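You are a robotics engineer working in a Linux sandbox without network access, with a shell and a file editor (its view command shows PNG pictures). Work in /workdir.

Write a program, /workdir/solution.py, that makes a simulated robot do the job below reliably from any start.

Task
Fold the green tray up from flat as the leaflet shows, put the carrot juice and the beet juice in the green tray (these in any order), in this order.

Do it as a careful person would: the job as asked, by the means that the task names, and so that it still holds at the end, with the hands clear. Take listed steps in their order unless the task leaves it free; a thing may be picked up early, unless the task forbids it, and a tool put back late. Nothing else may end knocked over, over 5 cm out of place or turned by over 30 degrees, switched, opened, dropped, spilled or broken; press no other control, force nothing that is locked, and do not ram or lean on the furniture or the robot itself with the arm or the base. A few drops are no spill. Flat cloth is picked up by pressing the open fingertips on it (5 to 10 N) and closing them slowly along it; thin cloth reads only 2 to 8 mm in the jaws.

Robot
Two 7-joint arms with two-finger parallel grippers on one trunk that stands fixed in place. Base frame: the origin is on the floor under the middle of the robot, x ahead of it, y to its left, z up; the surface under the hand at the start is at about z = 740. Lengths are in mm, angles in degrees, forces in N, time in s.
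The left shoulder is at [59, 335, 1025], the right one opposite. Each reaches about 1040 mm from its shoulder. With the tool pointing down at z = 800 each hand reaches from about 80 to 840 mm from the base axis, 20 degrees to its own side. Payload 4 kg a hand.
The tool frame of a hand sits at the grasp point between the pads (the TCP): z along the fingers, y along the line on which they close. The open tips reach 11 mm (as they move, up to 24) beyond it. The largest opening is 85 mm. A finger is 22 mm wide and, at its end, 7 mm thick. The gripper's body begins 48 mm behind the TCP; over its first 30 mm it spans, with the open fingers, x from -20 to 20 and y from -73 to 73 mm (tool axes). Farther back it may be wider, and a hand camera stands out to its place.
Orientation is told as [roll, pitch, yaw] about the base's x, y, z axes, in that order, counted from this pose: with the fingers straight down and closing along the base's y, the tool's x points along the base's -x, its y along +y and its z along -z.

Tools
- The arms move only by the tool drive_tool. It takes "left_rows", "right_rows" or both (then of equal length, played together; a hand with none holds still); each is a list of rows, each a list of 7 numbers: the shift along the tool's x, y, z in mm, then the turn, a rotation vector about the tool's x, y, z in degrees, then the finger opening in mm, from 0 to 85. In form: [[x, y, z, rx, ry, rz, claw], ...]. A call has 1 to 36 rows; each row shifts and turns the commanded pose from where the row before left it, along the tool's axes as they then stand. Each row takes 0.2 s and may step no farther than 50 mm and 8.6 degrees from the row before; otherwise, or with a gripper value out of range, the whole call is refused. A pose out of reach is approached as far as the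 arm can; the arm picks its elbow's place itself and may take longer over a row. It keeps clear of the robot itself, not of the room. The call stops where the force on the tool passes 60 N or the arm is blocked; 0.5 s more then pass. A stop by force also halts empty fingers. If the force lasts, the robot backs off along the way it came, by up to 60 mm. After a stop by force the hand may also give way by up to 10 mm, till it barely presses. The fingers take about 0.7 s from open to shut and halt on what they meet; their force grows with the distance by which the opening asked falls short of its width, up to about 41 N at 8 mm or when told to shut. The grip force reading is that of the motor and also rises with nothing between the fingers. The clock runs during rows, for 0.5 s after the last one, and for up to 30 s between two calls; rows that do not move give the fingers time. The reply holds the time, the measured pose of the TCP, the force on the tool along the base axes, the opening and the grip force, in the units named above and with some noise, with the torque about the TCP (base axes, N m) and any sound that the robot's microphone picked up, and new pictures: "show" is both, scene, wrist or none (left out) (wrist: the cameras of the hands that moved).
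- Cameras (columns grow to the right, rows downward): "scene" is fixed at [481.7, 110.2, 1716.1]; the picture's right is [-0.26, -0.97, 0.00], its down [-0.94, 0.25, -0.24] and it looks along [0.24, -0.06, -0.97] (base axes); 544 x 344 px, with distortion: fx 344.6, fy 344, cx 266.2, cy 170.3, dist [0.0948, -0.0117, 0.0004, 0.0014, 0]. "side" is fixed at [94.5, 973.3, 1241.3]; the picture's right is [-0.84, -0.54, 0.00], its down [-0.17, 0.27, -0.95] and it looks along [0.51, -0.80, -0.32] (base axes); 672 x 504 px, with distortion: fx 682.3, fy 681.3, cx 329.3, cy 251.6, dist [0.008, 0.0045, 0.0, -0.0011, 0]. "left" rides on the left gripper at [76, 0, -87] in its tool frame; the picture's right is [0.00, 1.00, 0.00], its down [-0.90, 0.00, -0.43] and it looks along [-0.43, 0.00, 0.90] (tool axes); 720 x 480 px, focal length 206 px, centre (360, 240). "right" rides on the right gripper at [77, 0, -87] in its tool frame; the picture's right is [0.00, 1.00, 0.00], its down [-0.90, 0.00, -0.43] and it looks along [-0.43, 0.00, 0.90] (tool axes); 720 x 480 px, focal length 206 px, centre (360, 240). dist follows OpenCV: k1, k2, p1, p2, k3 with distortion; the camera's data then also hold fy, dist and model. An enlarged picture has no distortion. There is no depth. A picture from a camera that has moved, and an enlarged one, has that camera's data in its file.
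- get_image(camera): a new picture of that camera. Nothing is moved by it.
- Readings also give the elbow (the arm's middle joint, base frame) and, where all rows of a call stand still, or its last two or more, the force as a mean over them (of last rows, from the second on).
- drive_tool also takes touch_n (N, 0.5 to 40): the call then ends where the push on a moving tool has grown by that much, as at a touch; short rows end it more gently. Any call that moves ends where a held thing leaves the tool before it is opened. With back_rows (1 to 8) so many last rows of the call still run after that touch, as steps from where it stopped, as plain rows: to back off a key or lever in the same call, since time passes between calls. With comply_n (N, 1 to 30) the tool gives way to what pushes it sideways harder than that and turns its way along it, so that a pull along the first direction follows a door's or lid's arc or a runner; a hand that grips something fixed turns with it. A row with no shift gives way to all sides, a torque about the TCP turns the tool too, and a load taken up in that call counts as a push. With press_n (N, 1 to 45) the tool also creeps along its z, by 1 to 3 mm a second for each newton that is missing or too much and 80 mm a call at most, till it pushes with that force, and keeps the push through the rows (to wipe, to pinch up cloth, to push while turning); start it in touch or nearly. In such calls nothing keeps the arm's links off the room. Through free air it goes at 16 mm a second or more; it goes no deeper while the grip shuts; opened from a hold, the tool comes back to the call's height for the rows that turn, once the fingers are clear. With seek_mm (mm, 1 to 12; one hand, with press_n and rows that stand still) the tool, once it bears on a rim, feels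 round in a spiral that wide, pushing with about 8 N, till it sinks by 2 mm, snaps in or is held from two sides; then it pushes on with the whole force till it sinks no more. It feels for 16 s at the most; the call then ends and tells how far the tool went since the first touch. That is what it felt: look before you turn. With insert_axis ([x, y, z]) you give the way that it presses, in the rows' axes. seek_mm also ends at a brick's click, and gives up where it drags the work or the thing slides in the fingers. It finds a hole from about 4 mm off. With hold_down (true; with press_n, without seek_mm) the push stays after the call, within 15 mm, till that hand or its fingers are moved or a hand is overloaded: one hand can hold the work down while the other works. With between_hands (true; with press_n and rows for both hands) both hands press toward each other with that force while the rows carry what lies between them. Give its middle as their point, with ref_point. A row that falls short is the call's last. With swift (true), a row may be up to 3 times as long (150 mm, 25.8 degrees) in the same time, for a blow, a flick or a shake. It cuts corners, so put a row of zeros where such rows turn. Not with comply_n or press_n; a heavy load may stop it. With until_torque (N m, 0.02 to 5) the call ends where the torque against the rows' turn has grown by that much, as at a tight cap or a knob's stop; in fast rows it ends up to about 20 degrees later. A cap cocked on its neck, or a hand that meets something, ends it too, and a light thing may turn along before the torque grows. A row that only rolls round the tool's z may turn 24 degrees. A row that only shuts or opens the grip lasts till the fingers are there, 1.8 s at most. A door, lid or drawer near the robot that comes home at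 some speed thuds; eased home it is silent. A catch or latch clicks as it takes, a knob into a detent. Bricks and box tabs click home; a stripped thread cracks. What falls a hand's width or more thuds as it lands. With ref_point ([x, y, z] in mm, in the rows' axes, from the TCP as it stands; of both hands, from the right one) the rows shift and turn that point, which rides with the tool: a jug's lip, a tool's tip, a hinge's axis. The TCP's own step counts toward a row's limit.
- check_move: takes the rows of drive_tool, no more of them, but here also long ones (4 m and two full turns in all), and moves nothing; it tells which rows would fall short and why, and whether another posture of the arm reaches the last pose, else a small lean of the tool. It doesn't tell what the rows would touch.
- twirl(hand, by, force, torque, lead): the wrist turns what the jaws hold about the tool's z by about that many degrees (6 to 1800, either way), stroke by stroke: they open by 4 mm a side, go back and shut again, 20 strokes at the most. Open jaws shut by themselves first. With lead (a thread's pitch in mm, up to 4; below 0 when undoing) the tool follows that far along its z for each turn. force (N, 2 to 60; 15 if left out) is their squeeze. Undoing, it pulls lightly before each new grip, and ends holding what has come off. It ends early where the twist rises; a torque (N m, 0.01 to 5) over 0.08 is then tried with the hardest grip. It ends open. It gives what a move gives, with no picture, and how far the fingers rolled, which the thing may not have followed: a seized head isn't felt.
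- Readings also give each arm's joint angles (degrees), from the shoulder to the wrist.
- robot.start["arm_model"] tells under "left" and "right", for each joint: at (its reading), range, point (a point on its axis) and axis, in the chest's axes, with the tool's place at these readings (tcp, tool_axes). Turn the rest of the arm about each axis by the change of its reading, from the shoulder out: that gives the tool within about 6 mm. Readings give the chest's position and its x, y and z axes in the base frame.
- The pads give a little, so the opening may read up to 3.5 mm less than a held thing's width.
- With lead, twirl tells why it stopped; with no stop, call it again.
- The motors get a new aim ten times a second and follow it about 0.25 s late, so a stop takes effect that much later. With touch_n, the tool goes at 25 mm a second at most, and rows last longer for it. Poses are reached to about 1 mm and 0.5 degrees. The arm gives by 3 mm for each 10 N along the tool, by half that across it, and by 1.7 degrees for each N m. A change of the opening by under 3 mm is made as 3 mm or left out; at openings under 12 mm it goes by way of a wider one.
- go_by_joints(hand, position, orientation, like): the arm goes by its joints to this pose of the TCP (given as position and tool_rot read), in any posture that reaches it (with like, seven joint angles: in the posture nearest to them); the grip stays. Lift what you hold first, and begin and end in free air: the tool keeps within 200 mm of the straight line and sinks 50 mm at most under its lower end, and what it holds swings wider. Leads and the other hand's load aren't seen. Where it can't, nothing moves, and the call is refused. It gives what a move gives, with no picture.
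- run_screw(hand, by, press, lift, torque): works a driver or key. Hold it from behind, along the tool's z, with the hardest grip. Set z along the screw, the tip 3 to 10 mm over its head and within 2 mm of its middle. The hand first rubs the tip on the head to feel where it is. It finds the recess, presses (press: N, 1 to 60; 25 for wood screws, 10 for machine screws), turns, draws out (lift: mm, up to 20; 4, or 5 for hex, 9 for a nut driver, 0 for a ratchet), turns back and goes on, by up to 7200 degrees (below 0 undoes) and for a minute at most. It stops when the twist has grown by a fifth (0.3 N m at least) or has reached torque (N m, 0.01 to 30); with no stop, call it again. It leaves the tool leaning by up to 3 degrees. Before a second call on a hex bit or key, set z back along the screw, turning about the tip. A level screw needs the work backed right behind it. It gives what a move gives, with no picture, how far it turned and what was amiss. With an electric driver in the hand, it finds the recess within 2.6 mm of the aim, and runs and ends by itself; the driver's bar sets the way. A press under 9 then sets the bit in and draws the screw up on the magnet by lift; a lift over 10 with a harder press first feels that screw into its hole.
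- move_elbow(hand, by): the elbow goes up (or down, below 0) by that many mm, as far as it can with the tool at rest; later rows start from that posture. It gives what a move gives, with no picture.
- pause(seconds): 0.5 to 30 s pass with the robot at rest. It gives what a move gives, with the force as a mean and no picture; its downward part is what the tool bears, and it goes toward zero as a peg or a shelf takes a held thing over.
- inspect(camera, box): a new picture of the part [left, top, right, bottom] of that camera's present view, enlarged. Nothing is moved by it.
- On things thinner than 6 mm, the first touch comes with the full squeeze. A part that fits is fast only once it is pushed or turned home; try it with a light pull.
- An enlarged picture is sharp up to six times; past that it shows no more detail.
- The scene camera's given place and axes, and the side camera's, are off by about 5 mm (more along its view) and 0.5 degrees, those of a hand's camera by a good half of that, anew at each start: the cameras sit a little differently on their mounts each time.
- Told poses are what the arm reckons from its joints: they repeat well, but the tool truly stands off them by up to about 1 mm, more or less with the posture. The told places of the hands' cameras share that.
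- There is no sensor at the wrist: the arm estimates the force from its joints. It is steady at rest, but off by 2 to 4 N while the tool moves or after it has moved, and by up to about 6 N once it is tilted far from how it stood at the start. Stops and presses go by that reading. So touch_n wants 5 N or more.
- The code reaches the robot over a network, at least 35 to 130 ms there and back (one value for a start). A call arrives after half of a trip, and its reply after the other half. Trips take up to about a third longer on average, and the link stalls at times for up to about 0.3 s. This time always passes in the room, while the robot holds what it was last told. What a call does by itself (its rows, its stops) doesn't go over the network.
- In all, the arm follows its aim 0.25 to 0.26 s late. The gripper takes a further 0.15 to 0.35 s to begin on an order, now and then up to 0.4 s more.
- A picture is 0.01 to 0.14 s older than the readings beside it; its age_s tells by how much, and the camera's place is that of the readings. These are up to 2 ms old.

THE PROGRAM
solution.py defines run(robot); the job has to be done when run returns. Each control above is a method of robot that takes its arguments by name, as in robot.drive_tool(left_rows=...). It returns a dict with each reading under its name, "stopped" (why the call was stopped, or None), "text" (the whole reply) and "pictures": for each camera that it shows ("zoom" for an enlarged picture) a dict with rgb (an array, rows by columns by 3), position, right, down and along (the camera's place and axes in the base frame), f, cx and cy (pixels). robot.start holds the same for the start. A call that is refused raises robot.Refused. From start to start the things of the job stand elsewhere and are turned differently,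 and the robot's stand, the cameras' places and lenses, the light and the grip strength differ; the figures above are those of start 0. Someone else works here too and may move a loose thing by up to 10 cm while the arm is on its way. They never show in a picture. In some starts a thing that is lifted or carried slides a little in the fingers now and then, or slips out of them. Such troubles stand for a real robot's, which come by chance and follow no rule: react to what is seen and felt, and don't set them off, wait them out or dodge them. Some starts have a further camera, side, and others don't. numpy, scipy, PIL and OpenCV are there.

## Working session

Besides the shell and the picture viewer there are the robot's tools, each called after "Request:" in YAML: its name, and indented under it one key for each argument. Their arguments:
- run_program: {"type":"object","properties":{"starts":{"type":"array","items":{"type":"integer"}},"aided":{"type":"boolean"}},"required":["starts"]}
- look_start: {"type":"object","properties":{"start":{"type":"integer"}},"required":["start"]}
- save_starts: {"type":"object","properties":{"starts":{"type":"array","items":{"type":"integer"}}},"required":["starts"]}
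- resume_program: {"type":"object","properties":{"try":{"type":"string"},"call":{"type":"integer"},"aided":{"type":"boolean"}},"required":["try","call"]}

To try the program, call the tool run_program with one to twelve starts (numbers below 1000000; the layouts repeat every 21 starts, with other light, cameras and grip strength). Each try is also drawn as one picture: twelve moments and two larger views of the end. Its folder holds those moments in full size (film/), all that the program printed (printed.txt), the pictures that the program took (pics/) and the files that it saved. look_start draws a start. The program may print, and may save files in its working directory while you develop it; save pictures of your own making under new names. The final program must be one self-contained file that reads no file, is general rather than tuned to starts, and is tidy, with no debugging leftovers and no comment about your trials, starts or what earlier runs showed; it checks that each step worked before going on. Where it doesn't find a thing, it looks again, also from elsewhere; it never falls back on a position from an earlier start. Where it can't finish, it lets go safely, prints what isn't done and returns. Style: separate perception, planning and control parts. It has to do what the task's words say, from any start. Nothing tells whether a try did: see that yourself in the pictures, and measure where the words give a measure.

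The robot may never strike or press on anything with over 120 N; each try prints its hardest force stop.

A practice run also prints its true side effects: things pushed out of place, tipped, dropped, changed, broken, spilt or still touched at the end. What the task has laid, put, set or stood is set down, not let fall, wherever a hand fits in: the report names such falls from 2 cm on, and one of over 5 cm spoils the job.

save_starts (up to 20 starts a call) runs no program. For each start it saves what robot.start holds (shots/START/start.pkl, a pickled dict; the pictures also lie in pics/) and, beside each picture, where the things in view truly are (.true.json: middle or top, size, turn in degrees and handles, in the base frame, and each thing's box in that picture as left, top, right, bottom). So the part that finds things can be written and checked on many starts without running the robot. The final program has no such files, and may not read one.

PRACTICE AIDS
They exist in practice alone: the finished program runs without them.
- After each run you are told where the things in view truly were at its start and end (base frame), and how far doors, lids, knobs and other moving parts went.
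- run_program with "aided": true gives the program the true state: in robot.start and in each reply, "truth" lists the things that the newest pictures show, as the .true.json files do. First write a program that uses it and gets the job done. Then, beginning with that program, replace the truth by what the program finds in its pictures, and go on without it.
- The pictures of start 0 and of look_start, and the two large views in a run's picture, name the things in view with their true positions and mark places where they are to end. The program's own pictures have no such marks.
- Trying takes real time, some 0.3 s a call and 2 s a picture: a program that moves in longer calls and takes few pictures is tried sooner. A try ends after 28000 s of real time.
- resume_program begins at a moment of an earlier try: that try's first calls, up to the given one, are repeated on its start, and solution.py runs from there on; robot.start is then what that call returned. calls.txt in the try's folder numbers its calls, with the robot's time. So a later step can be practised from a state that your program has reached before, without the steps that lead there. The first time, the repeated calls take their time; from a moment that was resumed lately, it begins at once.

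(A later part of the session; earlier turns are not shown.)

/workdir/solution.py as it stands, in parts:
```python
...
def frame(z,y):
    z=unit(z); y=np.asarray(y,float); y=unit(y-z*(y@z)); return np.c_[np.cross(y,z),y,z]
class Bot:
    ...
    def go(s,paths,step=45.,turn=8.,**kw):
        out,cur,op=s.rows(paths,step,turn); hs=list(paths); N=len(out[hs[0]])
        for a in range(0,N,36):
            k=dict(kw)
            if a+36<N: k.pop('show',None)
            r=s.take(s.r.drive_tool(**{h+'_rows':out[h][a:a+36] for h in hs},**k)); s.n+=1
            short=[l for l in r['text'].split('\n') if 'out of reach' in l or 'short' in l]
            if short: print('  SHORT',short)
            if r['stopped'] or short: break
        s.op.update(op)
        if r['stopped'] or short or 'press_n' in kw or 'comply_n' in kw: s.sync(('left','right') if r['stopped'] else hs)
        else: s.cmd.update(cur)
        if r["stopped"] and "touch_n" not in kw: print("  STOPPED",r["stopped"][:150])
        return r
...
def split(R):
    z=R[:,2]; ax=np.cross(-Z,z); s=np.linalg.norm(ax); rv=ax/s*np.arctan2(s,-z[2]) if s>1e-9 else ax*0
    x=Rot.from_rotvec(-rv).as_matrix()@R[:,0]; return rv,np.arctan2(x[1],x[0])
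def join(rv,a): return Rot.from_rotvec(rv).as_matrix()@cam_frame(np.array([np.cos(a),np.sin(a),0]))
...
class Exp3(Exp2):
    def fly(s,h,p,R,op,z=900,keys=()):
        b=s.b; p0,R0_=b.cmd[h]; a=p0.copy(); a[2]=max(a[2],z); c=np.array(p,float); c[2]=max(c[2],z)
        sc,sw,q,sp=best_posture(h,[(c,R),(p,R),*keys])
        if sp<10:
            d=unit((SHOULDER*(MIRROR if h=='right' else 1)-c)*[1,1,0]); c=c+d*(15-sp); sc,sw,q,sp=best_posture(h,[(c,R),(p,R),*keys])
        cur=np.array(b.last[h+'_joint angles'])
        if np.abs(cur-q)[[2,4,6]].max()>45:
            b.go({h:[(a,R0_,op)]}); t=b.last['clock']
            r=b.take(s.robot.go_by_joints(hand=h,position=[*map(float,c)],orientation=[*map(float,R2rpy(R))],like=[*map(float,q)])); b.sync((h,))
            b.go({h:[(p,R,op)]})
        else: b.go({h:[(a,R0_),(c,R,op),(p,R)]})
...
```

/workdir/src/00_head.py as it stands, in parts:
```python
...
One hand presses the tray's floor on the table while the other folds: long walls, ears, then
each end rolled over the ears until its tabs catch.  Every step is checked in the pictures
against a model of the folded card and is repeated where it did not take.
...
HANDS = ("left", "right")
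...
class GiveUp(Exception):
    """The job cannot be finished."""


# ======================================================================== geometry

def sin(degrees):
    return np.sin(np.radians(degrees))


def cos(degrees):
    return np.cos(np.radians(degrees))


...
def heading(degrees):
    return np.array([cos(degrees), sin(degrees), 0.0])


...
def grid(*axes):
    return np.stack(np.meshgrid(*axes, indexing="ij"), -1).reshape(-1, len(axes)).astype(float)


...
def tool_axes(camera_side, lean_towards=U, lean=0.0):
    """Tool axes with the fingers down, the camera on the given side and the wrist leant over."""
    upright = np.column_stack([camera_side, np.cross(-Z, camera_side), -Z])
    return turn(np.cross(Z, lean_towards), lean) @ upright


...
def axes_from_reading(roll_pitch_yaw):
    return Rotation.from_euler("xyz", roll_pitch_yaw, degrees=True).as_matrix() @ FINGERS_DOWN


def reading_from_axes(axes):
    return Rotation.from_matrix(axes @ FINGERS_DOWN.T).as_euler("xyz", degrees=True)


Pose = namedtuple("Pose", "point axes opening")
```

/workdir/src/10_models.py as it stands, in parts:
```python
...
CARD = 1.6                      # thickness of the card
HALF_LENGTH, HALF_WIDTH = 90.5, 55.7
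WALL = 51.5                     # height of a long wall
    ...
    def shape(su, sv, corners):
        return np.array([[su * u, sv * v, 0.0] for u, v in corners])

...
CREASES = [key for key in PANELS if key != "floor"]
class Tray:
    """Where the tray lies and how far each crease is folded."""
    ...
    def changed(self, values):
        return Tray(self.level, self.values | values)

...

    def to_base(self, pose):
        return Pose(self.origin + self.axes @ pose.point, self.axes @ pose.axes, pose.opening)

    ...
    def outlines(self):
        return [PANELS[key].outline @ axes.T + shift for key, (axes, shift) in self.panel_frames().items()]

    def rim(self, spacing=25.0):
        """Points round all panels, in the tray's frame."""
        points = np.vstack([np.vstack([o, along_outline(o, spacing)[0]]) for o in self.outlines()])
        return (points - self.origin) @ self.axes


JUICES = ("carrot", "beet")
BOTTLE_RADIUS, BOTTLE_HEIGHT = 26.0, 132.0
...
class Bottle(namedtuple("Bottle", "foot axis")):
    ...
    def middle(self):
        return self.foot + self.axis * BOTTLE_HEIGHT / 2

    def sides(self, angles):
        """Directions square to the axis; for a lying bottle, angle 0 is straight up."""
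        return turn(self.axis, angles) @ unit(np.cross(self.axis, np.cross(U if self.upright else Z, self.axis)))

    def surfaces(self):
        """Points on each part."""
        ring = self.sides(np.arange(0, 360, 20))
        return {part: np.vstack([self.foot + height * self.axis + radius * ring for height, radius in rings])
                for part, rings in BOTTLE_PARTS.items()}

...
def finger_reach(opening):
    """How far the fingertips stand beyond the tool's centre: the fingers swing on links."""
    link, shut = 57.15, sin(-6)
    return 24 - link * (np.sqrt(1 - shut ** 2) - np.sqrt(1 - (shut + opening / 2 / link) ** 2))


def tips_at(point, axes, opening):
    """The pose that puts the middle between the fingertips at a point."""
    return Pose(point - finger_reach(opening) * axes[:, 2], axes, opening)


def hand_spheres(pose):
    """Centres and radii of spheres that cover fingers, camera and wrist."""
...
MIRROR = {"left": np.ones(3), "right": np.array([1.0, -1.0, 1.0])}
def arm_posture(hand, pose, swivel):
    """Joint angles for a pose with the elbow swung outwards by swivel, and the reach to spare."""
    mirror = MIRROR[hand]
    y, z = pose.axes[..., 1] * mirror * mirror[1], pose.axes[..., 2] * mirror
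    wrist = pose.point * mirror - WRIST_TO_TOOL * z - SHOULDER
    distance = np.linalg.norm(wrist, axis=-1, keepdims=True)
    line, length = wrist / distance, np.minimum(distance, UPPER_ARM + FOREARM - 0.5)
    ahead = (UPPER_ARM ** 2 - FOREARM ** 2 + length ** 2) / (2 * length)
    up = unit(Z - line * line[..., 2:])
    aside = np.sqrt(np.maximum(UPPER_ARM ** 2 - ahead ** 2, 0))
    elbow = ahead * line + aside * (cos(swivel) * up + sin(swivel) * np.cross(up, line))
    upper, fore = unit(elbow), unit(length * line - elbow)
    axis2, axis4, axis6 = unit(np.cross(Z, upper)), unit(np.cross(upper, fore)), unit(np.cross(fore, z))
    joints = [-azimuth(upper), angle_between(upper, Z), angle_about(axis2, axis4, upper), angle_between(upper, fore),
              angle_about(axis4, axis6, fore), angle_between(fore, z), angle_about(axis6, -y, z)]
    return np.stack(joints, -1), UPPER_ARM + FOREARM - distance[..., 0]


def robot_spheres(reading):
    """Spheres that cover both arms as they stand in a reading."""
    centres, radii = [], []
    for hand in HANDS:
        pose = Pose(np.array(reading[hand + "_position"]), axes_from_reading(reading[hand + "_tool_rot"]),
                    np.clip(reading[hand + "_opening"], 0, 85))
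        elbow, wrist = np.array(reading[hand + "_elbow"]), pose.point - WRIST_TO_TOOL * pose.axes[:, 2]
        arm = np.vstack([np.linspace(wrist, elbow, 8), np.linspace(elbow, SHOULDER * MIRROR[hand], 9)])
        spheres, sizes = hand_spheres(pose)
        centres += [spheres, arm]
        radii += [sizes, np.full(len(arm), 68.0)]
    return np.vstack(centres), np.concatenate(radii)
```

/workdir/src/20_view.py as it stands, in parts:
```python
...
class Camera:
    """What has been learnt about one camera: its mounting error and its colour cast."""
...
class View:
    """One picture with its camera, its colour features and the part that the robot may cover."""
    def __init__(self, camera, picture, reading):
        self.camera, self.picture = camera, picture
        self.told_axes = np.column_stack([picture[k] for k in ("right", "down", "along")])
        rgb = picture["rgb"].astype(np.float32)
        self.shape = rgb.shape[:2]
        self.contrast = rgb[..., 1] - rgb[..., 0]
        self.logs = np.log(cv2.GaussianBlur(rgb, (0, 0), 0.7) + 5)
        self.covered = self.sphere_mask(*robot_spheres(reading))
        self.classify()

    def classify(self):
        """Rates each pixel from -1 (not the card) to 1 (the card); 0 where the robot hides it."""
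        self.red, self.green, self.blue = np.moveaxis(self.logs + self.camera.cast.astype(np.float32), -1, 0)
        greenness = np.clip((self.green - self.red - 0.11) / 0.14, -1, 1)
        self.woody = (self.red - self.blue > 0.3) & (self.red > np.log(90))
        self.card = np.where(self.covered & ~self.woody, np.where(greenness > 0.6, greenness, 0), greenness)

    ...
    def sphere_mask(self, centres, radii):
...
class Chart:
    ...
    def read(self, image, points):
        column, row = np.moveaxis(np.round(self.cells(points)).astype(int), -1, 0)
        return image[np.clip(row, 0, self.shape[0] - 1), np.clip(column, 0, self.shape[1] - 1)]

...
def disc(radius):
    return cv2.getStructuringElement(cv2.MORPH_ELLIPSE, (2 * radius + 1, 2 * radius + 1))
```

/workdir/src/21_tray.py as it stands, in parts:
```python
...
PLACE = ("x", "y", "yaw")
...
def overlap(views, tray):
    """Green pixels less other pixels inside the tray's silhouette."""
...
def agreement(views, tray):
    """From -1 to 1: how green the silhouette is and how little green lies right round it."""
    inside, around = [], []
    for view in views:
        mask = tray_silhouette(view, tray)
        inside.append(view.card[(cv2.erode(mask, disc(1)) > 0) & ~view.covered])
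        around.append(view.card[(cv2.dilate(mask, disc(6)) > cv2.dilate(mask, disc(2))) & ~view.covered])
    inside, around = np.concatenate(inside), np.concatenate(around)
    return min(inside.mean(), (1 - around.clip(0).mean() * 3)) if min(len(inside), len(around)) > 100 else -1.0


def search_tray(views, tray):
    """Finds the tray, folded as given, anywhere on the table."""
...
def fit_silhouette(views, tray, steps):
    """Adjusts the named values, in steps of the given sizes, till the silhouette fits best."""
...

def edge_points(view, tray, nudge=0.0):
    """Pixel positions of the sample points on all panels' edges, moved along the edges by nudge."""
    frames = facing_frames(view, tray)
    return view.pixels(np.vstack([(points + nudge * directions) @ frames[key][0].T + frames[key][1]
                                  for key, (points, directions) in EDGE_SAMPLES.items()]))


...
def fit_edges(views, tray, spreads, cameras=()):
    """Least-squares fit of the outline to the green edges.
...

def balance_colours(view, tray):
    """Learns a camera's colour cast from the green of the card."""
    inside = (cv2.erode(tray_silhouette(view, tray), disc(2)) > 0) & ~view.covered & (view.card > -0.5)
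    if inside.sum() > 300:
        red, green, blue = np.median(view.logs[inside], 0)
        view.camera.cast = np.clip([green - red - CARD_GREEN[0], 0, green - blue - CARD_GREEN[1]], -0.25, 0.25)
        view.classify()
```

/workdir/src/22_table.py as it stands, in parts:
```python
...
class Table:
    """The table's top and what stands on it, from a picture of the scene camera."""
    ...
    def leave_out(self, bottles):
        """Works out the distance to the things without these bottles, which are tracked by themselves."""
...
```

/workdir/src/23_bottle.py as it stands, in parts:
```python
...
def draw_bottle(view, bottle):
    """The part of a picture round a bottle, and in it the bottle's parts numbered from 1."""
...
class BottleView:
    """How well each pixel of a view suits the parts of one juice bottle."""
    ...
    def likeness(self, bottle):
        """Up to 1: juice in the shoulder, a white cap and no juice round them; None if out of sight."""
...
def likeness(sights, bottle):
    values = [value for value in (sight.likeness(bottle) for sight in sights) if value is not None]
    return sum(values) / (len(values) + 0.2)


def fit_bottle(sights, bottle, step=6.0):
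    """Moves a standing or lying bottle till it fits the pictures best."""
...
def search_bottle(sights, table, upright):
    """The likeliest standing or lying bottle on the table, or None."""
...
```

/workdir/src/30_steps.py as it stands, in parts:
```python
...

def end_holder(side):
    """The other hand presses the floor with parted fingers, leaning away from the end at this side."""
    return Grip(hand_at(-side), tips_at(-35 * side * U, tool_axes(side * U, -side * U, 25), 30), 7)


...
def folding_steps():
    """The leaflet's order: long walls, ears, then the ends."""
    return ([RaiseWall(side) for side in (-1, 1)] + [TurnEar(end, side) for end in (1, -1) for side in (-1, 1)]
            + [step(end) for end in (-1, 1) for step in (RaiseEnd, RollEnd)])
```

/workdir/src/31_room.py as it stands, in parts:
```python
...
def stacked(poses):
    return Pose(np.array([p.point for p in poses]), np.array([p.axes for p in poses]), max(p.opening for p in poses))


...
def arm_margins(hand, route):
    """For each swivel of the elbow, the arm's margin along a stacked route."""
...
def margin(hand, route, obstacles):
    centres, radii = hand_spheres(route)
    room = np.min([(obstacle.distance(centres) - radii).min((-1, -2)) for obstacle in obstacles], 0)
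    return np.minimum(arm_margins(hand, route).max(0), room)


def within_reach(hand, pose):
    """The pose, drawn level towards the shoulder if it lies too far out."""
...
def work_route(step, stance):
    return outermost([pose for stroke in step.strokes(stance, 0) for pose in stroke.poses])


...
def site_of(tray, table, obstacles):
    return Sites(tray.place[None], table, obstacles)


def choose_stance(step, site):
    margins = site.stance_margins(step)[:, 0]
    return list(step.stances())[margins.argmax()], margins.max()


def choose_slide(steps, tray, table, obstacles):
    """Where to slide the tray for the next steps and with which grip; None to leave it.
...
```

```bash
cd /workdir; python3 - <<'E'
p='src/10_models.py'; s=open(p).read()
s=s.replace('''        return (points - self.origin) @ self.axes


JUICES''','''        return self.local(points)

    def distance(self, points):
        """Distance to the walls of the finished tray."""
        u, v, z = np.moveaxis(np.abs(self.local(points)), -1, 0)
        aside = np.abs(np.maximum(u - (HALF_LENGTH - 2), v - HALF_WIDTH)) - 3
        return np.hypot(aside.clip(0), (z - WALL - CARD).clip(0))

    def holds(self, bottle):
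        u, v, _ = np.abs(self.local(bottle.foot))
        return bottle.upright and u < HALF_LENGTH - 20 and v < HALF_WIDTH - 18


JUICES''')
s=s.replace('''    def to_base(self, pose):''','''    def local(self, points):
        return (points - self.origin) @ self.axes

    def to_base(self, pose):''')
s=s.replace('''        pose = Pose(np.array(reading[hand + "_position"]), axes_from_reading(reading[hand + "_tool_rot"]),
                    np.clip(reading[hand + "_opening"], 0, 85))
''','''        pose = measured_pose(reading, hand)
''')
s=s.replace('''def robot_spheres(reading):''','''def measured_pose(reading, hand):
    return Pose(np.array(reading[hand + "_position"], float), axes_from_reading(reading[hand + "_tool_rot"]),
                float(np.clip(reading[hand + "_opening"], 0, 85)))


def robot_spheres(reading):''')
open(p,'w').write(s)
p='src/00_head.py'; s=open(p).read()
s=s.replace('''Pose = namedtuple("Pose", "point axes opening")
''','''class Pose(namedtuple("Pose", "point axes opening")):
    def shifted(self, by):
        return self._replace(point=self.point + by)

    def drawn_back(self, by):
        return self.shifted(-by * self.axes[:, 2])

    def opened(self, opening):
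        return self._replace(opening=opening)

    def at_least(self, height):
        return self.shifted(max(height - self.point[2], 0) * Z)

    def gap(self, other):
        """Distance and angle to another pose."""
        turned = Rotation.from_matrix(self.axes.T @ other.axes).magnitude()
        return np.linalg.norm(other.point - self.point), np.degrees(turned)

    def towards(self, other, share):
        turned = Rotation.from_rotvec(share * Rotation.from_matrix(self.axes.T @ other.axes).as_rotvec())
        return Pose(self.point + share * (other.point - self.point), self.axes @ turned.as_matrix(), other.opening)
''')
s=s.replace('''    """The job cannot be finished."""
''','''    """The job cannot be finished."""


class Setback(Exception):
    """A step did not go as planned and has to be begun again."""
''')
open(p,'w').write(s)
p='src/20_view.py'; s=open(p).read()
s=s.replace('''        self.covered = self.sphere_mask(*robot_spheres(reading))
        self.classify()''','''        self.covered = self.sphere_mask(*robot_spheres(reading))
        self.hidden = self.covered.copy()       # by the robot or by a bottle
        self.classify()''')
s=s.replace("0 where the robot hides it","0 where it may be hidden").replace("np.where(self.covered & ~self.woody,","np.where(self.hidden & ~self.woody,")
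open(p,'w').write(s)
p='src/21_tray.py'; s=open(p).read()
s=s.replace("view.covered","view.hidden")
s=s.replace('''def edge_points(''','''def choose_outcomes(views, tray, outcomes):
    """From each list of possible crease angles takes what fits best; in a tie, what is nearest."""
    for choices in outcomes:
        scores = np.array([overlap(views, tray.changed(choice)) for choice in choices])
        changes = np.array([sum(abs(angle - tray[key]) for key, angle in choice.items()) for choice in choices])
        tray = tray.changed(choices[(scores - changes * np.ptp(scores) / 2000).argmax()])
    return tray


def edge_points(''')
s=s.replace('''def balance_colours(''','''def refit_tray(views, tray, outcomes=()):
    """Fits place and creases anew; creases named in outcomes may have changed by any amount."""
    tray = fit_silhouette(views, choose_outcomes(views, tray, outcomes), dict.fromkeys(PLACE, 2.0))
    tray = choose_outcomes(views, tray, outcomes)
    loose = [key for choices in outcomes for key in choices[0]] + [("wall", -1), ("wall", 1)]
    spreads = {key: 8.0 if key in loose else 3.0 for key in CREASES if key in loose or tray[key]}
    return fit_edges(views, tray, dict.fromkeys(PLACE, 10.0) | spreads)


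def balance_colours(''')
open(p,'w').write(s)
E
cat > src/24_eyes.py <<'E'

# ======================================================================== perception: keeping track

STATED_LEVEL = 740.0        # the table's rough height; it is felt for before the work begins


class Eyes:
    """Takes the pictures and keeps what is known of table, tray and bottles."""

    def __init__(self, robot):
        self.robot = robot
        self.cameras = {name: Camera(name) for name in ("scene", *HANDS)}
        self.tray = Tray(STATED_LEVEL, {"x": 0.0, "y": 0.0, "yaw": -90.0})
        self.table = None
        self.bottles = {}
        self.scene = None

    def obstacles(self, but=None):
        return [self.table] + [bottle for juice, bottle in self.bottles.items() if juice != but]

    def view(self, name):
        reply = self.robot.get_image(camera=name)
        view = View(self.cameras[name], reply["pictures"][name], reply)
        if name == "scene":
            self.scene = view
        return view

    def close_up(self):
        """The scene camera's picture, enlarged round the tray and the bottles."""
        blank = Tray(self.tray.level, dict(zip(PLACE, self.tray.place)))
        points = blank.outlines() + [points for b in self.bottles.values() for points in b.surfaces().values()]
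        pixels, size = self.scene.pixels(np.vstack(points)), np.array(self.scene.shape[::-1])
        extent = size * min(((np.ptp(pixels, axis=0) + 30) / size).max(), 1)
        low = np.clip((pixels.min(0) + pixels.max(0) - extent) / 2, 0, size - extent)
        reply = self.robot.inspect(camera="scene", box=[int(value) for value in (*low, *(low + extent))])
        return View(self.cameras["scene"], reply["pictures"]["zoom"], reply)

    def find_blank(self, views):
        tray = search_tray(views, self.tray.changed({"yaw": -90.0}))
        for view in views:
            balance_colours(view, tray)
        tray = fit_edges(views, tray, dict.fromkeys(PLACE, 10.0))
        found = agreement(views, tray) > 0.6
        if found:
            self.tray = tray
        return found

    def calibrate(self, views):
        """Learns the cameras' mounting errors from views of the blank; False if they disagree."""
        hand_views = [view for view in views if view.camera.name in HANDS]
        tray = fit_silhouette(hand_views, self.tray, dict.fromkeys(PLACE, 4.0))
        tray = fit_edges(hand_views, tray, dict.fromkeys(PLACE, 20.0), [self.cameras[hand] for hand in HANDS])
        for view in views:
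            if view not in hand_views:
                apparent = fit_silhouette([view], tray, dict.fromkeys(PLACE, 4.0))
                view.camera.mount[:3] += view.told_axes.T @ (tray.origin - apparent.origin)
            balance_colours(view, tray)
        tray = fit_edges(views, tray, dict.fromkeys(PLACE, 20.0), list(self.cameras.values()))
        if min(agreement([view], tray) for view in views) < 0.8:
            for camera in self.cameras.values():
                camera.mount = np.zeros(6)
            return False
        self.tray = tray
        return True

    def map_table(self):
        self.table = Table(self.scene, self.tray)
        self.track_bottles([self.scene])
        self.table.leave_out(self.bottles.values())

    def track_bottles(self, views, but=None):
        """Refits each bottle, searching where it is not as it was; returns those that were seen."""
        seen = []
        for juice in (juice for juice in JUICES if juice != but):
            sights, known = [BottleView(view, juice) for view in views], self.bottles.get(juice)
            if known and all(sight.likeness(known) is None for sight in sights):
                continue
            found = [fit_bottle(sights, known, 3.0)] if known else []
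            if not found or likeness(sights, found[0]) < 0.5:
                found += [search_bottle(sights, self.table, upright) for upright in (True, False)]
            best = max(filter(None, found), key=lambda b: likeness(sights, b) + 0.15 * b.upright, default=None)
            if best and likeness(sights, best) > 0.3:
                self.bottles[juice] = best
                seen.append(juice)
        return seen

    def track_tray(self, views, outcomes=()):
        """Refits the tray, searching if it is not where it was; False if it was not recognised."""
        for view in views:
            for bottle in self.bottles.values():
                part, drawing = draw_bottle(view, bottle)
                view.hidden[part] |= cv2.dilate(drawing, disc(4)) > 0
            view.classify()
        tray = refit_tray(views, self.tray, outcomes)
        if agreement(views, tray) < 0.8:
            tray = max(tray, refit_tray(views, search_tray(views, self.tray), outcomes), key=partial(agreement, views))
        found = agreement(views, tray) > 0.6
        if found:
            self.tray = tray
        return found
E
cat > src/32_bottles.py <<'E'

# ======================================================================== planning: the bottles

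GRIP_HEIGHT = 90.0          # above the bottle's foot, just under its shoulder
APPROACH = 110.0            # the hand comes in along its fingers from this far back
RELEASE_OPENING = 72.0

Grasp = namedtuple("Grasp", "hand angle lean camera")   # the wrist leans from the bottle's axis towards a side


def grasp_pose(grasp, bottle, opening=85.0):
    side = bottle.sides(grasp.angle)
    fingers = -cos(grasp.lean) * bottle.axis - sin(grasp.lean) * side
    camera = grasp.camera * (sin(grasp.lean) * bottle.axis - cos(grasp.lean) * side)
    axes = np.column_stack([camera, np.cross(fingers, camera), fingers])
    return Pose(bottle.foot + GRIP_HEIGHT * bottle.axis, axes, opening)


def route_margin(hand, poses, obstacles, level):
    route = stacked(poses)
    centres, radii = hand_spheres(route)
    return min(margin(hand, route, obstacles), (centres[..., 2] - radii).min() - level + 5, AMPLE)


def choose_set_down(grasp, held, tray, obstacles):
    """The spot in the tray and the grasp's angle there, with their rating."""
    choices = []
    for u, v in grid([-47, 47], [-14, 0, 14]):
        spot = Bottle(tray.origin + tray.axes @ [u, v, CARD], Z)
        room = min(b.distance(spot.middle) - BOTTLE_RADIUS if isinstance(b, Bottle) else AMPLE for b in obstacles)
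        for angle in np.arange(0, 360, 20) if room > 3 else ():
            turned = grasp._replace(angle=angle)
            pose = grasp_pose(turned, spot, RELEASE_OPENING)
            route = [pose, pose.shifted(80 * Z), pose.drawn_back(60), pose.drawn_back(APPROACH)]
            spare = min(route_margin(grasp.hand, route, obstacles + [tray], tray.level), room)
            distance, swing = held.gap(pose)
            choices.append((spare - swing / 30 - distance / 200 - abs(v) / 14, turned, spot))
    return max(choices, key=lambda choice: choice[0], default=(-np.inf, None, None))


def choose_grasp(bottle, tray, obstacles):
    """The best grasp of a bottle from which it can also be stood in the tray, with its rating."""
    if bottle.upright:
        ways = [(angle, lean, 1) for angle, lean in grid(np.arange(0, 360, 15), [15, 30, 45, 58, 70])]
    else:
        ways = grid([-25, 0, 25], [45, 60, 75, 90], [1, -1])
    rated = []
    for grasp in (Grasp(hand, *way) for hand in HANDS for way in ways):
        pose = grasp_pose(grasp, bottle)
        route = [pose, pose.shifted(80 * Z), pose.drawn_back(APPROACH / 2), pose.drawn_back(APPROACH)]
        comfort = arm_margins(grasp.hand, stacked(route)).max() / 10 - abs(grasp.lean - 42) / 10
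        rated.append((route_margin(grasp.hand, route, obstacles + [tray], tray.level) + comfort, grasp))
    rated.sort(key=lambda pair: -pair[0])
    return max(((rating + choose_set_down(grasp, grasp_pose(grasp, bottle), tray, obstacles)[0] - AMPLE, grasp)
                for rating, grasp in rated[:12]), key=lambda pair: pair[0])


def carry_route(hand, start, end, level, obstacles):
    """The lowest level way from start to end that takes the hand and its bottle clear of things."""
    for height in (78, 115, 160):
        ends = [within_reach(hand, pose.at_least(level + GRIP_HEIGHT + height)) for pose in (start, end)]
        way = stacked([ends[0].towards(ends[1], share) for share in np.linspace(0, 1, 12)])
        load = way.point[:, None] - np.outer([GRIP_HEIGHT - BOTTLE_RADIUS, 0], Z)
        room = min(obstacle.distance(load).min() for obstacle in obstacles) - BOTTLE_RADIUS
        if min(room, margin(hand, way, obstacles)) > ENOUGH:
            break
    return ends
E
cat > src/40_arms.py <<'E'

# ======================================================================== control: the arms

MOST_ROWS = 36
CROSSING = 210.0            # height over the table at which the hands travel


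def in_steps(start, poses, pace, swing):
    """The way through the poses, cut into steps no longer than pace and swing."""
    steps = []
    for pose in poses:
        distance, angle = start.gap(pose)
        count = max(int(np.ceil(max(distance / pace, angle / swing) - 1e-6)), 1)
        steps += [start.towards(pose, (i + 1) / count) for i in range(count)]
        start = pose
    return steps


def row_between(a, b):
    turned = Rotation.from_matrix(a.axes.T @ b.axes).as_rotvec(degrees=True)
    return [float(value) for value in (*a.axes.T @ (b.point - a.point), *turned, b.opening)]


class Arms:
    """Moves the hands through poses given in the base frame."""

    def __init__(self, robot):
        self.robot, self.reading = robot, robot.start
        self.aim = {hand: self.pose(hand) for hand in HANDS}
        self.level = STATED_LEVEL
        self.pressing = {}          # the pose that keeps a hand pressing on the tray's floor

    def pose(self, hand):
        return measured_pose(self.reading, hand)

    def upward_force(self, hand):
        return self.reading[hand + "_force"][2]

    def aim_where_it_is(self, hand):
        self.aim[hand] = self.pose(hand).opened(self.aim[hand].opening)

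    def drive(self, hand, steps, **options):
        """One call; returns why it was stopped, if it was."""
        rows = [row_between(a, b) for a, b in zip([self.aim[hand]] + steps, steps)]
        self.reading = self.robot.drive_tool(**{hand + "_rows": rows}, **options)
        self.aim[hand] = steps[-1]
        stopped = self.reading["stopped"]
        if "out of reach" in self.reading["text"]:
            self.aim_where_it_is(hand)
        if stopped:                 # a stop relaxes both hands
            for either in HANDS:
                self.aim_where_it_is(either)
            for holder, pose in self.pressing.items():
                if holder != hand:
                    self.drive(holder, in_steps(self.aim[holder], [pose], 5, 3)[:MOST_ROWS])
        return stopped

    def follow(self, hand, poses, pace=45.0, swing=8.0, laden=False, **options):
        """Drives through the poses; card that springs away from an unladen hand is no reason to stop."""
        for _ in range(12):
            steps = in_steps(self.aim[hand], poses, pace, swing)
            stopped, done = self.drive(hand, steps[:MOST_ROWS], **options), MOST_ROWS
            if stopped and (laden or "left the tool" not in stopped):
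                raise Setback(stopped)
            if stopped:
                row = re.search(r"row (\d+)", stopped)
                done = min(int(row[1]) if row else MOST_ROWS, len(steps) - 1)
            poses = steps[done:]
            if not poses:
                return
        raise Setback("the hand does not get on")

    def feel(self, hand, pose, force):
        """Moves slowly towards a pose; True if the hand touched something on the way."""
        stopped = self.drive(hand, in_steps(self.aim[hand], [pose], 10, 3)[:MOST_ROWS], touch_n=force)
        return bool(stopped) and "left the tool" not in stopped

    def set_opening(self, hand, opening):
        self.follow(hand, [self.aim[hand].opened(opening)] * 2)

    def rise(self, hand):
        self.pressing.pop(hand, None)
        if self.aim[hand].point[2] < self.level + CROSSING - 15:
            way = [self.aim[hand].at_least(self.level + height) for height in (110, 160, CROSSING)]
            self.follow(hand, way[:1] + [within_reach(hand, pose) for pose in way[1:]], 35)

    def travel(self, hand, pose, route=()):
        """Goes high over the table to above a pose, in a posture that suits the route from there on."""
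        self.rise(hand)
        pose = within_reach(hand, pose.at_least(self.level + CROSSING))
        swivel = SWIVELS[arm_margins(hand, stacked([pose, *route])).argmax()]
        posture = arm_posture(hand, pose, swivel)[0]
        if np.abs(posture - self.reading[hand + "_joint angles"])[[2, 4, 6]].max() > 35:
            self.change_posture(hand, pose, posture)
        self.follow(hand, [pose] * 2)
        self.aim_where_it_is(hand)
        distance, angle = self.aim[hand].gap(pose)
        if distance > 20 or angle > 5:
            raise Setback("the hand fell short of its pose")

    def change_posture(self, hand, pose, posture):
        try:
            self.reading = self.robot.go_by_joints(hand=hand, position=pose.point.tolist(), like=posture.tolist(),
                                                   orientation=reading_from_axes(pose.axes).tolist())
        except self.robot.Refused:
            return
        self.aim_where_it_is(hand)

    def park(self, hand):
        spot = Pose(np.array([410, 330, self.level + 280]) * MIRROR[hand], tool_axes(heading(135) * [1, -1, 1]
                    * MIRROR[hand]), self.aim[hand].opening)
        if np.linalg.norm(self.aim[hand].point - spot.point) > 30:
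            self.travel(hand, spot)

    def press(self, hand, pose, depth):
        """Comes down on the tray's floor and keeps pressing on it."""
        self.follow(hand, [pose.shifted(75 * Z)])
        if self.feel(hand, pose.shifted(10 * Z), 9):
            raise Setback("something is in the way of the floor")
        self.follow(hand, [pose.shifted(-depth * Z)] * 2, 4)
        self.pressing[hand] = self.aim[hand]
        if self.upward_force(hand) < 3:
            raise Setback("the floor was not felt")
E
cat > src/50_job.py <<'E'

# ======================================================================== the job

def watch_pose(hand, axes, opening):
    """In the tray's frame: from here a hand's camera sees its own half of the tray."""
    camera, side = axes[:, 0], 1 if hand == "right" else -1
    return Pose(side * (70 + 50 * abs(camera[0])) * U - 55 * camera + CROSSING * Z, axes, opening)


class Job:
    def __init__(self, robot):
        self.arms, self.eyes = Arms(robot), Eyes(robot)
        self.steps = folding_steps()
        self.holder = None

    # ------------------------------------------------------------ looking

    def clear_hands(self):
        for hand in sorted(HANDS, key=lambda hand: hand in self.arms.pressing):
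            self.arms.park(hand)
        self.holder = None

    def watch(self, hand, axes, opening=20):
        self.arms.travel(hand, self.eyes.tray.to_base(watch_pose(hand, axes, opening)))

    def look(self, hands, outcomes=()):
        """Updates tray and bottles from the scene camera and the cameras of these hands."""
        views = [self.eyes.close_up()] + [self.eyes.view(hand) for hand in hands]
        self.eyes.track_bottles(views)
        if not self.eyes.track_tray(views, outcomes):
            self.look_afresh(outcomes)
            raise Setback("the tray was not where it had been")

    def look_afresh(self, outcomes=()):
        """Looks at the whole table with the hands out of the way, and if need be with their cameras."""
        self.clear_hands()
        views = [self.eyes.view("scene")]
        for hand in (None, *HANDS):
            if hand:
                self.watch(hand, tool_axes(-V))
                views.append(self.eyes.view(hand))
                self.arms.park(hand)
            seen = self.eyes.track_bottles(views)
            if self.eyes.track_tray(views, outcomes) and len(seen) == len(JUICES):
                return
        if not self.eyes.track_tray(views, outcomes):
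            raise GiveUp("the tray cannot be made out any more")

    def survey(self):
        """Finds the blank, feels for the table, calibrates the cameras on the blank and maps the table."""
        for attempt in range(5):
            self.clear_hands()
            views = [self.eyes.view(name) for name in (("scene", *HANDS) if attempt % 2 else ("scene",))]
            if not self.eyes.find_blank(views):
                continue
            views = []
            for hand in sorted(HANDS, key=lambda hand: self.eyes.tray["y"] * MIRROR[hand][1]):
                for camera in (U * MIRROR[hand][1], -V):
                    self.watch(hand, tool_axes(camera), 0)
                    views.append(self.eyes.view(hand))
                if len(views) == 2 * len(HANDS) and self.eyes.find_blank(views[-1:]):
                    self.feel_level(hand)
                self.arms.park(hand)
            if self.eyes.calibrate(views + [self.eyes.close_up()]):
                self.eyes.view("scene")
                self.eyes.map_table()
                return
        raise GiveUp("the green blank was not found")

    def feel_level(self, hand):
        arms, eyes = self.arms, self.eyes
        floor = eyes.tray.to_base(tips_at(np.zeros(3), tool_axes(-V), 0))
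        arms.follow(hand, [within_reach(hand, floor.shifted(height * Z)) for height in (150, 70)])
        if not arms.feel(hand, arms.aim[hand].shifted(-150 * Z), 8):
            raise GiveUp("the table was not felt")
        arms.level = arms.pose(hand).point[2] - finger_reach(0) - CARD
        eyes.tray = Tray(arms.level, eyes.tray.values)

    # ------------------------------------------------------------ folding

    def site(self):
        return site_of(self.eyes.tray, self.eyes.table, self.eyes.obstacles())

    def take_hold(self, grip):
        """Presses the floor down, after a last look from just above it."""
        arms, eyes = self.arms, self.eyes
        arms.park(other_hand(grip.hand))
        self.holder = None
        pose = eyes.tray.to_base(grip.pose)
        arms.travel(grip.hand, pose, [pose])
        arms.follow(grip.hand, [within_reach(grip.hand, pose.shifted(130 * Z))])
        self.look([grip.hand])
        if pose.gap(eyes.tray.to_base(grip.pose))[0] > 12:
            raise Setback("the tray has been moved")
        arms.press(grip.hand, eyes.tray.to_base(grip.pose), grip.depth)
        self.holder = grip

    def holds(self, grip):
        if self.holder is None or self.holder.hand != grip.hand or max(self.holder.pose.gap(grip.pose)) > 1:
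            return False
        miss = self.arms.pose(grip.hand).point - self.eyes.tray.to_base(grip.pose).point
        return np.hypot(*miss[:2]) < 9 and self.arms.upward_force(grip.hand) > 8

    def slide(self, place, grip):
        self.take_hold(grip)
        tray = self.eyes.tray
        aim = tray.changed(dict(zip(PLACE, tray.place + 1.08 * (place - tray.place))))     # the fingers slip a little
        self.arms.follow(grip.hand, [aim.to_base(grip.pose).shifted(-grip.depth * Z)] * 2, 8, 3)
        self.holder = None
        self.eyes.tray = tray.changed(dict(zip(PLACE, place)))
        self.watch(grip.hand, grip.pose.axes, grip.pose.opening)
        self.look([grip.hand])

    def make_room(self, steps, thorough):
        """Slides the tray till the first of the steps has the reach and room that it needs."""
        for _ in range(4):
            stance, spare = choose_stance(steps[0], self.site())
            if spare > ENOUGH and not thorough:
                return stance
            slide = choose_slide(steps, self.eyes.tray, self.eyes.table, self.eyes.obstacles())
            if slide is None:
                break
            self.slide(*slide)
            thorough = False
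        stance, spare = choose_stance(steps[0], self.site())
        if spare < -12:
            raise GiveUp(f"there is no room to {steps[0].name}")
        return stance

    def work(self, step, stance, attempt):
        """One go at a step, with a look before and after it."""
        arms, eyes, hand = self.arms, self.eyes, stance.hand
        strokes = step.strokes(stance, attempt)
        opening = strokes[0].poses[0].opening
        fresh = not self.holds(stance.holder)
        if fresh:
            self.take_hold(stance.holder)
        arms.travel(hand, eyes.tray.to_base(watch_pose(hand, stance.axes, opening)),
                    [eyes.tray.to_base(pose) for pose in work_route(step, stance)])
        if fresh:
            self.look(HANDS)
            if not self.holds(stance.holder):
                raise Setback("the floor is not held as it should be")
        tray = eyes.tray
        try:
            arms.follow(hand, [within_reach(hand, tray.to_base(strokes[0].poses[0]).at_least(tray.level + 170))])
            for stroke in strokes:
                arms.follow(hand, [tray.to_base(pose) for pose in stroke.poses], stroke.pace)
                if arms.upward_force(hand) > stroke.limit:
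                    raise Setback("the fingers bear on something")
            eyes.tray = tray.changed(step.result)
        finally:
            self.watch(hand, stance.axes, arms.aim[hand].opening)
            self.look(HANDS, step.outcomes)

    def fold(self):
        thorough = True
        while self.steps:
            step = self.steps[0]
            for attempt in range(6):
                try:
                    self.work(step, self.make_room(self.steps, thorough), attempt)
                except Setback as setback:
                    print(f"Could not {step.name} yet: {setback}.")
                thorough = False
                if step.done(self.eyes.tray):
                    break
            else:
                raise GiveUp(f"it was not possible to {step.name}")
            self.steps.pop(0)

    # ------------------------------------------------------------ filling

    def loose_juices(self):
        eyes = self.eyes
        return [juice for juice in JUICES if juice not in eyes.bottles or not eyes.tray.holds(eyes.bottles[juice])]

    def pick_up(self, juice, grasp):
        arms, eyes, hand = self.arms, self.eyes, grasp.hand
        pose = grasp_pose(grasp, eyes.bottles[juice])
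        arms.travel(hand, pose.drawn_back(APPROACH), [pose])
        try:
            for back, tolerance in ((APPROACH, 20), (45, 10)):
                arms.follow(hand, [pose.drawn_back(back)] * 2, 25)
                seen = eyes.track_bottles([eyes.close_up(), eyes.view(hand)])
                pose, before = grasp_pose(grasp, eyes.bottles[juice]), pose
                if juice not in seen or max(pose.gap(before)) > tolerance:
                    raise Setback("it is not where it was")
            arms.follow(hand, [pose.drawn_back(45), pose], 12)
            arms.set_opening(hand, 2 * BOTTLE_RADIUS - 9)
            if abs(arms.pose(hand).opening - 2 * BOTTLE_RADIUS) > 6:
                raise Setback("the fingers did not shut on its body")
        except Setback:
            arms.set_opening(hand, 85)
            arms.follow(hand, [arms.aim[hand].drawn_back(60)], 20)
            raise

    def carry(self, juice, grasp):
        arms, eyes, hand = self.arms, self.eyes, grasp.hand
        grip, obstacles = arms.aim[hand], eyes.obstacles(but=juice)
        _, grasp, spot = choose_set_down(grasp, grip, eyes.tray, obstacles)
        goal = grasp_pose(grasp, spot, grip.opening)
        lifted, over = carry_route(hand, grip, goal, arms.level, obstacles)
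        arms.follow(hand, [grip.shifted(20 * Z), lifted], 15, laden=True)
        arms.follow(hand, [over], 25, 6, laden=True)
        eyes.bottles[juice] = Bottle(over.point - GRIP_HEIGHT * Z, Z)
        before = eyes.tray
        eyes.track_tray([eyes.close_up(), eyes.view(hand)])
        goal = goal._replace(point=eyes.tray.origin + eyes.tray.axes @ before.local(goal.point))
        arms.follow(hand, [goal.shifted((over.point[2] - goal.point[2]) * Z)], 25, laden=True)
        if arms.pose(hand).opening < 2 * BOTTLE_RADIUS - 6:
            raise Setback("it slipped out of the fingers")
        arms.feel(hand, goal.shifted(-8 * Z), 6)
        eyes.bottles[juice] = Bottle(goal.point - GRIP_HEIGHT * Z, Z)
        arms.set_opening(hand, RELEASE_OPENING)
        arms.follow(hand, [arms.aim[hand].drawn_back(APPROACH)], 20)

    def fill(self):
        eyes = self.eyes
        for _ in range(8):
            self.look_afresh()
            loose = [juice for juice in self.loose_juices() if juice in eyes.bottles]
            if not loose:
                break
            rating, grasp, juice = max(((*choose_grasp(eyes.bottles[juice], eyes.tray, eyes.obstacles(but=juice)), juice)
                                        for juice in loose), key=lambda choice: choice[0])
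            if rating < -30:
                raise GiveUp(f"the {juice} juice cannot be reached")
            try:
                self.pick_up(juice, grasp)
                self.carry(juice, grasp)
            except Setback as setback:
                print(f"The {juice} juice is not in the tray yet: {setback}.")

    def unfinished(self):
        return [step.name for step in self.steps] + [f"put the {juice} juice in the tray"
                                                     for juice in self.loose_juices()]


def run(robot):
    job = Job(robot)
    try:
        job.survey()
        job.fold()
        job.fill()
    except (GiveUp, Setback, robot.Refused) as trouble:
        print(f"Stopped: {trouble}.")
        job.clear_hands()
    unfinished = job.unfinished()
    print("Not done: " + "; ".join(unfinished) + "." if unfinished else "The tray is folded and holds both juices.")
E
python3 - <<'E'
p='/workdir/src/30_steps.py'; s=open(p).read()
s=s.replace('''def end_holder(side):''','''def other_hand(hand):
    return HANDS[hand == "left"]


def end_holder(side):''')
open(p,'w').write(s)
p='/workdir/src/40_arms.py'; s=open(p).read()
s=s.replace('''        spot = Pose(np.array([410, 330, self.level + 280]) * MIRROR[hand], tool_axes(heading(135) * [1, -1, 1]
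                    * MIRROR[hand]), self.aim[hand].opening)
''','''        mirror = MIRROR[hand]
        spot = Pose([410, 330, self.level + 280] * mirror, tool_axes(heading(-135) * mirror), self.aim[hand].opening)
''')
open(p,'w').write(s)
E
cat > dev/dbg.py <<'E'


# ======================================================================== development wrapper (not part of the final file)
import pickle, time, traceback
np.set_printoptions(precision=1, suppress=True, linewidth=200)
class Spy:
    def __init__(s, robot):
        s._r=robot; s.start=robot.start; s.Refused=robot.Refused; s.n=0; s.truth={}; s.last=robot.start; s.pics=[]
    def __getattr__(s, name):
        f=getattr(s._r,name)
        def g(**k):
            try: r=f(**k)
            except s.Refused as e: LOG('REFUSED',name,str(e)[:200]); raise
            s.n+=1; s.last=r
            for t in r.get('truth') or []: s.truth[t['name']]=t
            for l in r['text'].split('\n'):
                if 'out of reach' in l or any(w in l.lower() for w in('click','sound','thud','crack','heard','microphone')): LOG('  TEXT',l[:170])
            if r['stopped'] and 'as much as was asked' not in r['stopped']: LOG('  STOP',r['stopped'][:90])
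            return r
        return g
SPY=None
def LOG(*a): print(f'[{SPY.n}|{SPY.last.get("clock",0):.0f}]',*a)
NAMES={('wall',-1):'front wall',('wall',1):'back wall'}
for su,e in((-1,'left'),(1,'right')):
    NAMES.update({('ear',su,-1):e+' front ear',('ear',su,1):e+' back ear',('outer',su):e+' outer wall',('top',su):e+' wall top',('inner',su):e+' inner wall'})
short=lambda n:''.join(w[0] for w in n.split()).upper()
SHOWN={}
def state(eyes):
    T=SPY.truth; t=eyes.tray; out=f'{t.place}'
    g=T.get('green tray')
    if g: out+=f' err{t.place-[*g["centre"][:2],(g["yaw"]+180)%180-180]}'
    for k,n in NAMES.items():
        tr=T.get('green tray '+n,{}).get('now'); cur=(t[k],tr or 0)
        if max(abs(a-b) for a,b in zip(cur,SHOWN.get(k,(0,0))))>3.5:
            SHOWN[k]=cur; out+=f' {short(n)}={t[k]:.0f}'+(f'/{tr:.0f}' if tr is not None else '')
    return out
def wrap(cls,name,before=None,after=None):
    f=getattr(cls,name)
    def g(self,*a,**k):
        if before: before(self,*a,**k)
        r=f(self,*a,**k)
        if after: after(self,r,*a,**k)
        return r
    setattr(cls,name,g)
DATA=[]
def keep(kind,eyes,views,**k):
    if SAVE:
        pickle.dump(dict(kind=kind,level=eyes.tray.level,tray=eyes.tray.values,bottles={j:tuple(b) for j,b in eyes.bottles.items()},truth=dict(SPY.truth),
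            views=[(v.camera.name,v.camera.mount,v.camera.cast,{**v.picture,'rgb':cv2.imencode('.png',v.picture['rgb'])[1]},v.reading) for v in views],**k),open(f'look_{SPY.n:03d}_{kind}.pkl','wb'))
SAVE=True
wrap(View,'__init__',after=lambda s,r,c,p,reading:setattr(s,'reading',{k:v for k,v in reading.items() if k.startswith(HANDS)}))
wrap(Eyes,'calibrate',before=lambda s,v:keep('cal',s,v),after=lambda s,r,v:LOG('calibrate',r,f'level {s.tray.level:.1f}',[round(agreement([x],s.tray),2) for x in v],state(s)))
wrap(Eyes,'track_tray',before=lambda s,v,o=():keep('tray',s,v,outcomes=o),after=lambda s,r,v,o=():(o or not r or agreement(v,s.tray)<.85 or VERBOSE) and LOG(' tray',f'{agreement(v,s.tray):.2f}',state(s)))
VERBOSE=False
SEENB={}
def bots(s,r,v,but=None):
    for j in JUICES:
        b=s.bottles.get(j); t=SPY.truth.get(j+' juice')
        if b is None: LOG(' bottle',j,'unknown'); continue
        e=b.middle[:2]-t['centre'][:2] if t else np.zeros(2)
        if j not in SEENB or np.linalg.norm(SEENB[j]-b.middle)>8 or np.linalg.norm(e)>8:
            SEENB[j]=b.middle; LOG(' bottle',j,j in r,b.middle,'' if b.upright else 'LYING',f'like {likeness([BottleView(x,j) for x in v],b):.2f}',*([e,t['tilt']] if t else []))
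wrap(Eyes,'track_bottles',before=lambda s,v,but=None:JOB.steps or keep('bottle',s,v),after=bots)
wrap(Job,'slide',before=lambda s,p,g:LOG('slide',s.eyes.tray.place,'->',p,g.hand),after=lambda s,r,p,g:LOG(' slid',state(s.eyes)))
FORCES=[]
def wb(s,step,st,a):
    FORCES.clear(); LOG(step.name,st.hand[0],st.axes[:2,0].round().astype(int),f'try {a}' if a else '',f'm{choose_stance(step,s.site())[1]:.0f}')
wrap(Job,'work',before=wb,after=lambda s,r,step,st,a:FORCE and LOG('  F',' '.join(FORCES)))
FORCE=False
wrap(Arms,'follow',after=lambda s,r,h,p,pace=45,*a,**k:pace<20 and FORCES.append(f'{np.hypot(*s.reading[h+"_force"][:2]):.0f},{s.reading[h+"_force"][2]:.0f}'))
wrap(Job,'pick_up',before=lambda s,j,g:LOG('pick',j,g),after=lambda s,r,j,g:LOG(' grip',s.arms.pose(g.hand).opening,s.arms.reading[g.hand+'_grasp_force']))
wrap(Job,'carry',after=lambda s,r,j,g:LOG(' placed',s.eyes.tray.local(s.eyes.bottles[j].foot)))
def jinit(s,r,robot):
    global JOB; JOB=s
wrap(Job,'__init__',after=jinit)
_run=run
def run(robot):
    global SPY
    SPY=Spy(robot); t=time.time()
    try: _run(SPY)
    except Exception: traceback.print_exc(file=__import__('sys').stdout)
    if 'truth' in robot.start:
        SPY.get_image(camera='scene'); SHOWN.clear()
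    LOG('end',state(JOB.eyes),f'real {time.time()-t:.0f}s cpu {time.process_time():.0f}s')
E
cat > dev/build.sh <<'E'
#!/bin/bash
# build.sh [final] : concatenates src (and the development wrapper) into solution.py
cd /workdir
python3 - "$@" <<'P'
import glob,sys
s='\n'.join(open(f).read() for f in sorted(glob.glob('src/*.py')))
if sys.argv[1:2]!=['final']: s+=open('dev/dbg.py').read()+'\n'+'\n'.join(sys.argv[1:])+'\n'
open('solution.py','w').write(s); compile(s,'solution.py','exec')
P
E
chmod +x dev/build.sh; dev/build.sh FORCE=True; wc -l solution.py; python3 - <<'E'
exec(open('/workdir/solution.py').read())
for h in HANDS:
    m=MIRROR[h]; spot = Pose([410, 330, 1020] * m, tool_axes(heading(-135) * m), 0); print(arm_posture(h,spot,25))
E
```

```text
1748 solution.py
(array([-57.3,  19.2, -75.6, 103.3,  19.5,  72.8, 111.5]), np.float64(271.07193445535114))
(array([-57.3,  19.2, -75.6, 103.3,  19.5,  72.8, 111.5]), np.float64(271.07193445535114))
```

```bash
cd /workdir; wc -l src/*.py dev/dbg.py
```

```text
  121 src/00_head.py
  213 src/10_models.py
  133 src/20_view.py
  159 src/21_tray.py
   62 src/22_table.py
   96 src/23_bottle.py
  100 src/24_eyes.py
  183 src/30_steps.py
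  144 src/31_room.py
   67 src/32_bottles.py
  123 src/40_arms.py
  250 src/50_job.py
   84 dev/dbg.py
 1735 total
```

Request:
run_program:
  starts: [8]
  aided: true

```text
start 8: the program ran to its end; ended at 7 s after 5 calls; force stops 0; side effects: none; picture: runs/023_start8/film.png
truly, at the start (base frame, mm): green tray middle [658.0, 7.0, 741.0], turned -85.0 degrees; carrot juice middle [866.0, 142.0, 806.0], turned 97.0 degrees; green tray inside top [662.0, 7.0, 742.0], turned -85.0 degrees; beet juice middle [817.0, -51.0, 806.0], turned 156.0 degrees; juicing bowl middle [640.0, -279.0, 776.0], turned 0.0 degrees; green tray right front ear middle [588.0, -113.0, 741.0], turned to -0.0 degrees (shut 90.0, open 0.0); green tray right inner wall middle [673.0, -166.0, 741.0], turned to -0.0 degrees (shut 90.0, open 0.0); green tray right wall top middle [671.0, -138.0, 741.0], turned to -0.0 degrees (shut 90.0, open 0.0); wiper cage middle [575.0, -413.0, 765.0], turned -90.0 degrees; green tray right outer wall middle [668.0, -110.0, 741.0], turned to 0.0 degrees (shut 90.0, open 0.0); green tray left inner wall middle [643.0, 179.0, 741.0], turned to -0.0 degrees (shut 90.0, open 0.0); green tray left front ear middle [568.0, 112.0, 741.0], turned to -0.0 degrees (shut 90.0, open 0.0); green tray front wall middle [576.0, 0.0, 741.0], turned to -0.0 degrees (shut 90.0, open 0.0); green tray left wall top middle [646.0, 151.0, 741.0], turned to -0.0 degrees (shut 90.0, open 0.0); green tray left outer wall middle [648.0, 123.0, 741.0], turned to 0.0 degrees (shut 90.0, open 0.0); cone strainer middle [706.0, -412.0, 768.0], turned -90.0 degrees
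truly, at the end (base frame, mm): green tray middle [658.0, 7.0, 741.0], turned -85.0 degrees; carrot juice middle [866.0, 142.0, 806.0], turned 97.0 degrees; green tray inside top [662.0, 7.0, 742.0], turned -85.0 degrees; beet juice middle [817.0, -51.0, 806.0], turned 156.0 degrees; wiper cage middle [575.0, -413.0, 765.0], turned -90.0 degrees; juicing bowl middle [640.0, -279.0, 776.0], turned 0.0 degrees; green tray left front ear middle [568.0, 112.0, 741.0], turned to -0.0 degrees (shut 90.0, open 0.0); green tray left inner wall middle [643.0, 179.0, 741.0], turned to -0.0 degrees (shut 90.0, open 0.0); green tray right front ear middle [588.0, -113.0, 741.0], turned to -0.0 degrees (shut 90.0, open 0.0); cone strainer middle [706.0, -412.0, 768.0], turned -90.0 degrees; green tray left wall top middle [646.0, 151.0, 741.0], turned to -0.0 degrees (shut 90.0, open 0.0); green tray right inner wall middle [673.0, -166.0, 741.0], turned to -0.0 degrees (shut 90.0, open 0.0); green tray left outer wall middle [648.0, 123.0, 741.0], turned to 0.0 degrees (shut 90.0, open 0.0); green tray right wall top middle [671.0, -138.0, 741.0], turned to -0.0 degrees (shut 90.0, open 0.0); green tray right outer wall middle [668.0, -110.0, 741.0], turned to 0.0 degrees (shut 90.0, open 0.0); motor base middle [615.0, -652.0, 822.0], turned -90.0 degrees
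truly, parts that move: green tray right front ear turns from 90 (shut) to 0 (open) degrees: -0 at the start, -0 to -0 on the way, -0 at the end; green tray right inner wall turns from 90 (shut) to 0 (open) degrees: -0 at the start, -0 to -0 on the way, -0 at the end; green tray right wall top turns from 90 (shut) to 0 (open) degrees: -0 at the start, -0 to -0 on the way, -0 at the end; green tray right outer wall turns from 90 (shut) to 0 (open) degrees: 0 at the start, 0 to 0 on the way, 0 at the end; green tray left inner wall turns from 90 (shut) to 0 (open) degrees: -0 at the start, -0 to -0 on the way, -0 at the end; green tray left front ear turns from 90 (shut) to 0 (open) degrees: -0 at the start, -0 to -0 on the way, -0 at the end; green tray front wall turns from 90 (shut) to 0 (open) degrees: -0 at the start, -0 to -0 on the way, -0 at the end; green tray left wall top turns from 90 (shut) to 0 (open) degrees: -0 at the start, -0 to -0 on the way, -0 at the end
Traceback (most recent call last):
  File "solution.py", line 1742, in run
    try: _run(SPY)
         ~~~~^^^^^
  File "solution.py", line 1655, in run
    job.survey()
    ~~~~~~~~~~^^
  File "solution.py", line 1465, in survey
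    views = [self.eyes.view(name) for name in (("scene", *HANDS) if attempt % 2 else ("scene",))]
             ~~~~~~~~~~~~~~^^^^^^
  File "solution.py", line 813, in view
    view = View(self.cameras[name], reply["pictures"][name], reply)
  File "solution.py", line 1703, in g
    r=f(self,*a,**k)
  File "solution.py", line 372, in __init__
    self.covered = self.sphere_mask(*robot_spheres(reading))
                                     ~~~~~~~~~~~~~^^^^^^^^^
  File "solution.py", line 328, in robot_spheres
    pose = measured_pose(reading, hand)
  File "solution.py", line 320, in measured_pose
    return Pose(np.array(reading[hand + "_position"], float), axes_from_reading(reading[hand + "_tool_rot"]),
                         ~~~~~~~^^^^^^^^^^^^^^^^^^^^
KeyError: 'left_position'
[5|0] end [  0.   0. -90.] err[-658.   -7.   -5.] real 5s cpu 0s
```

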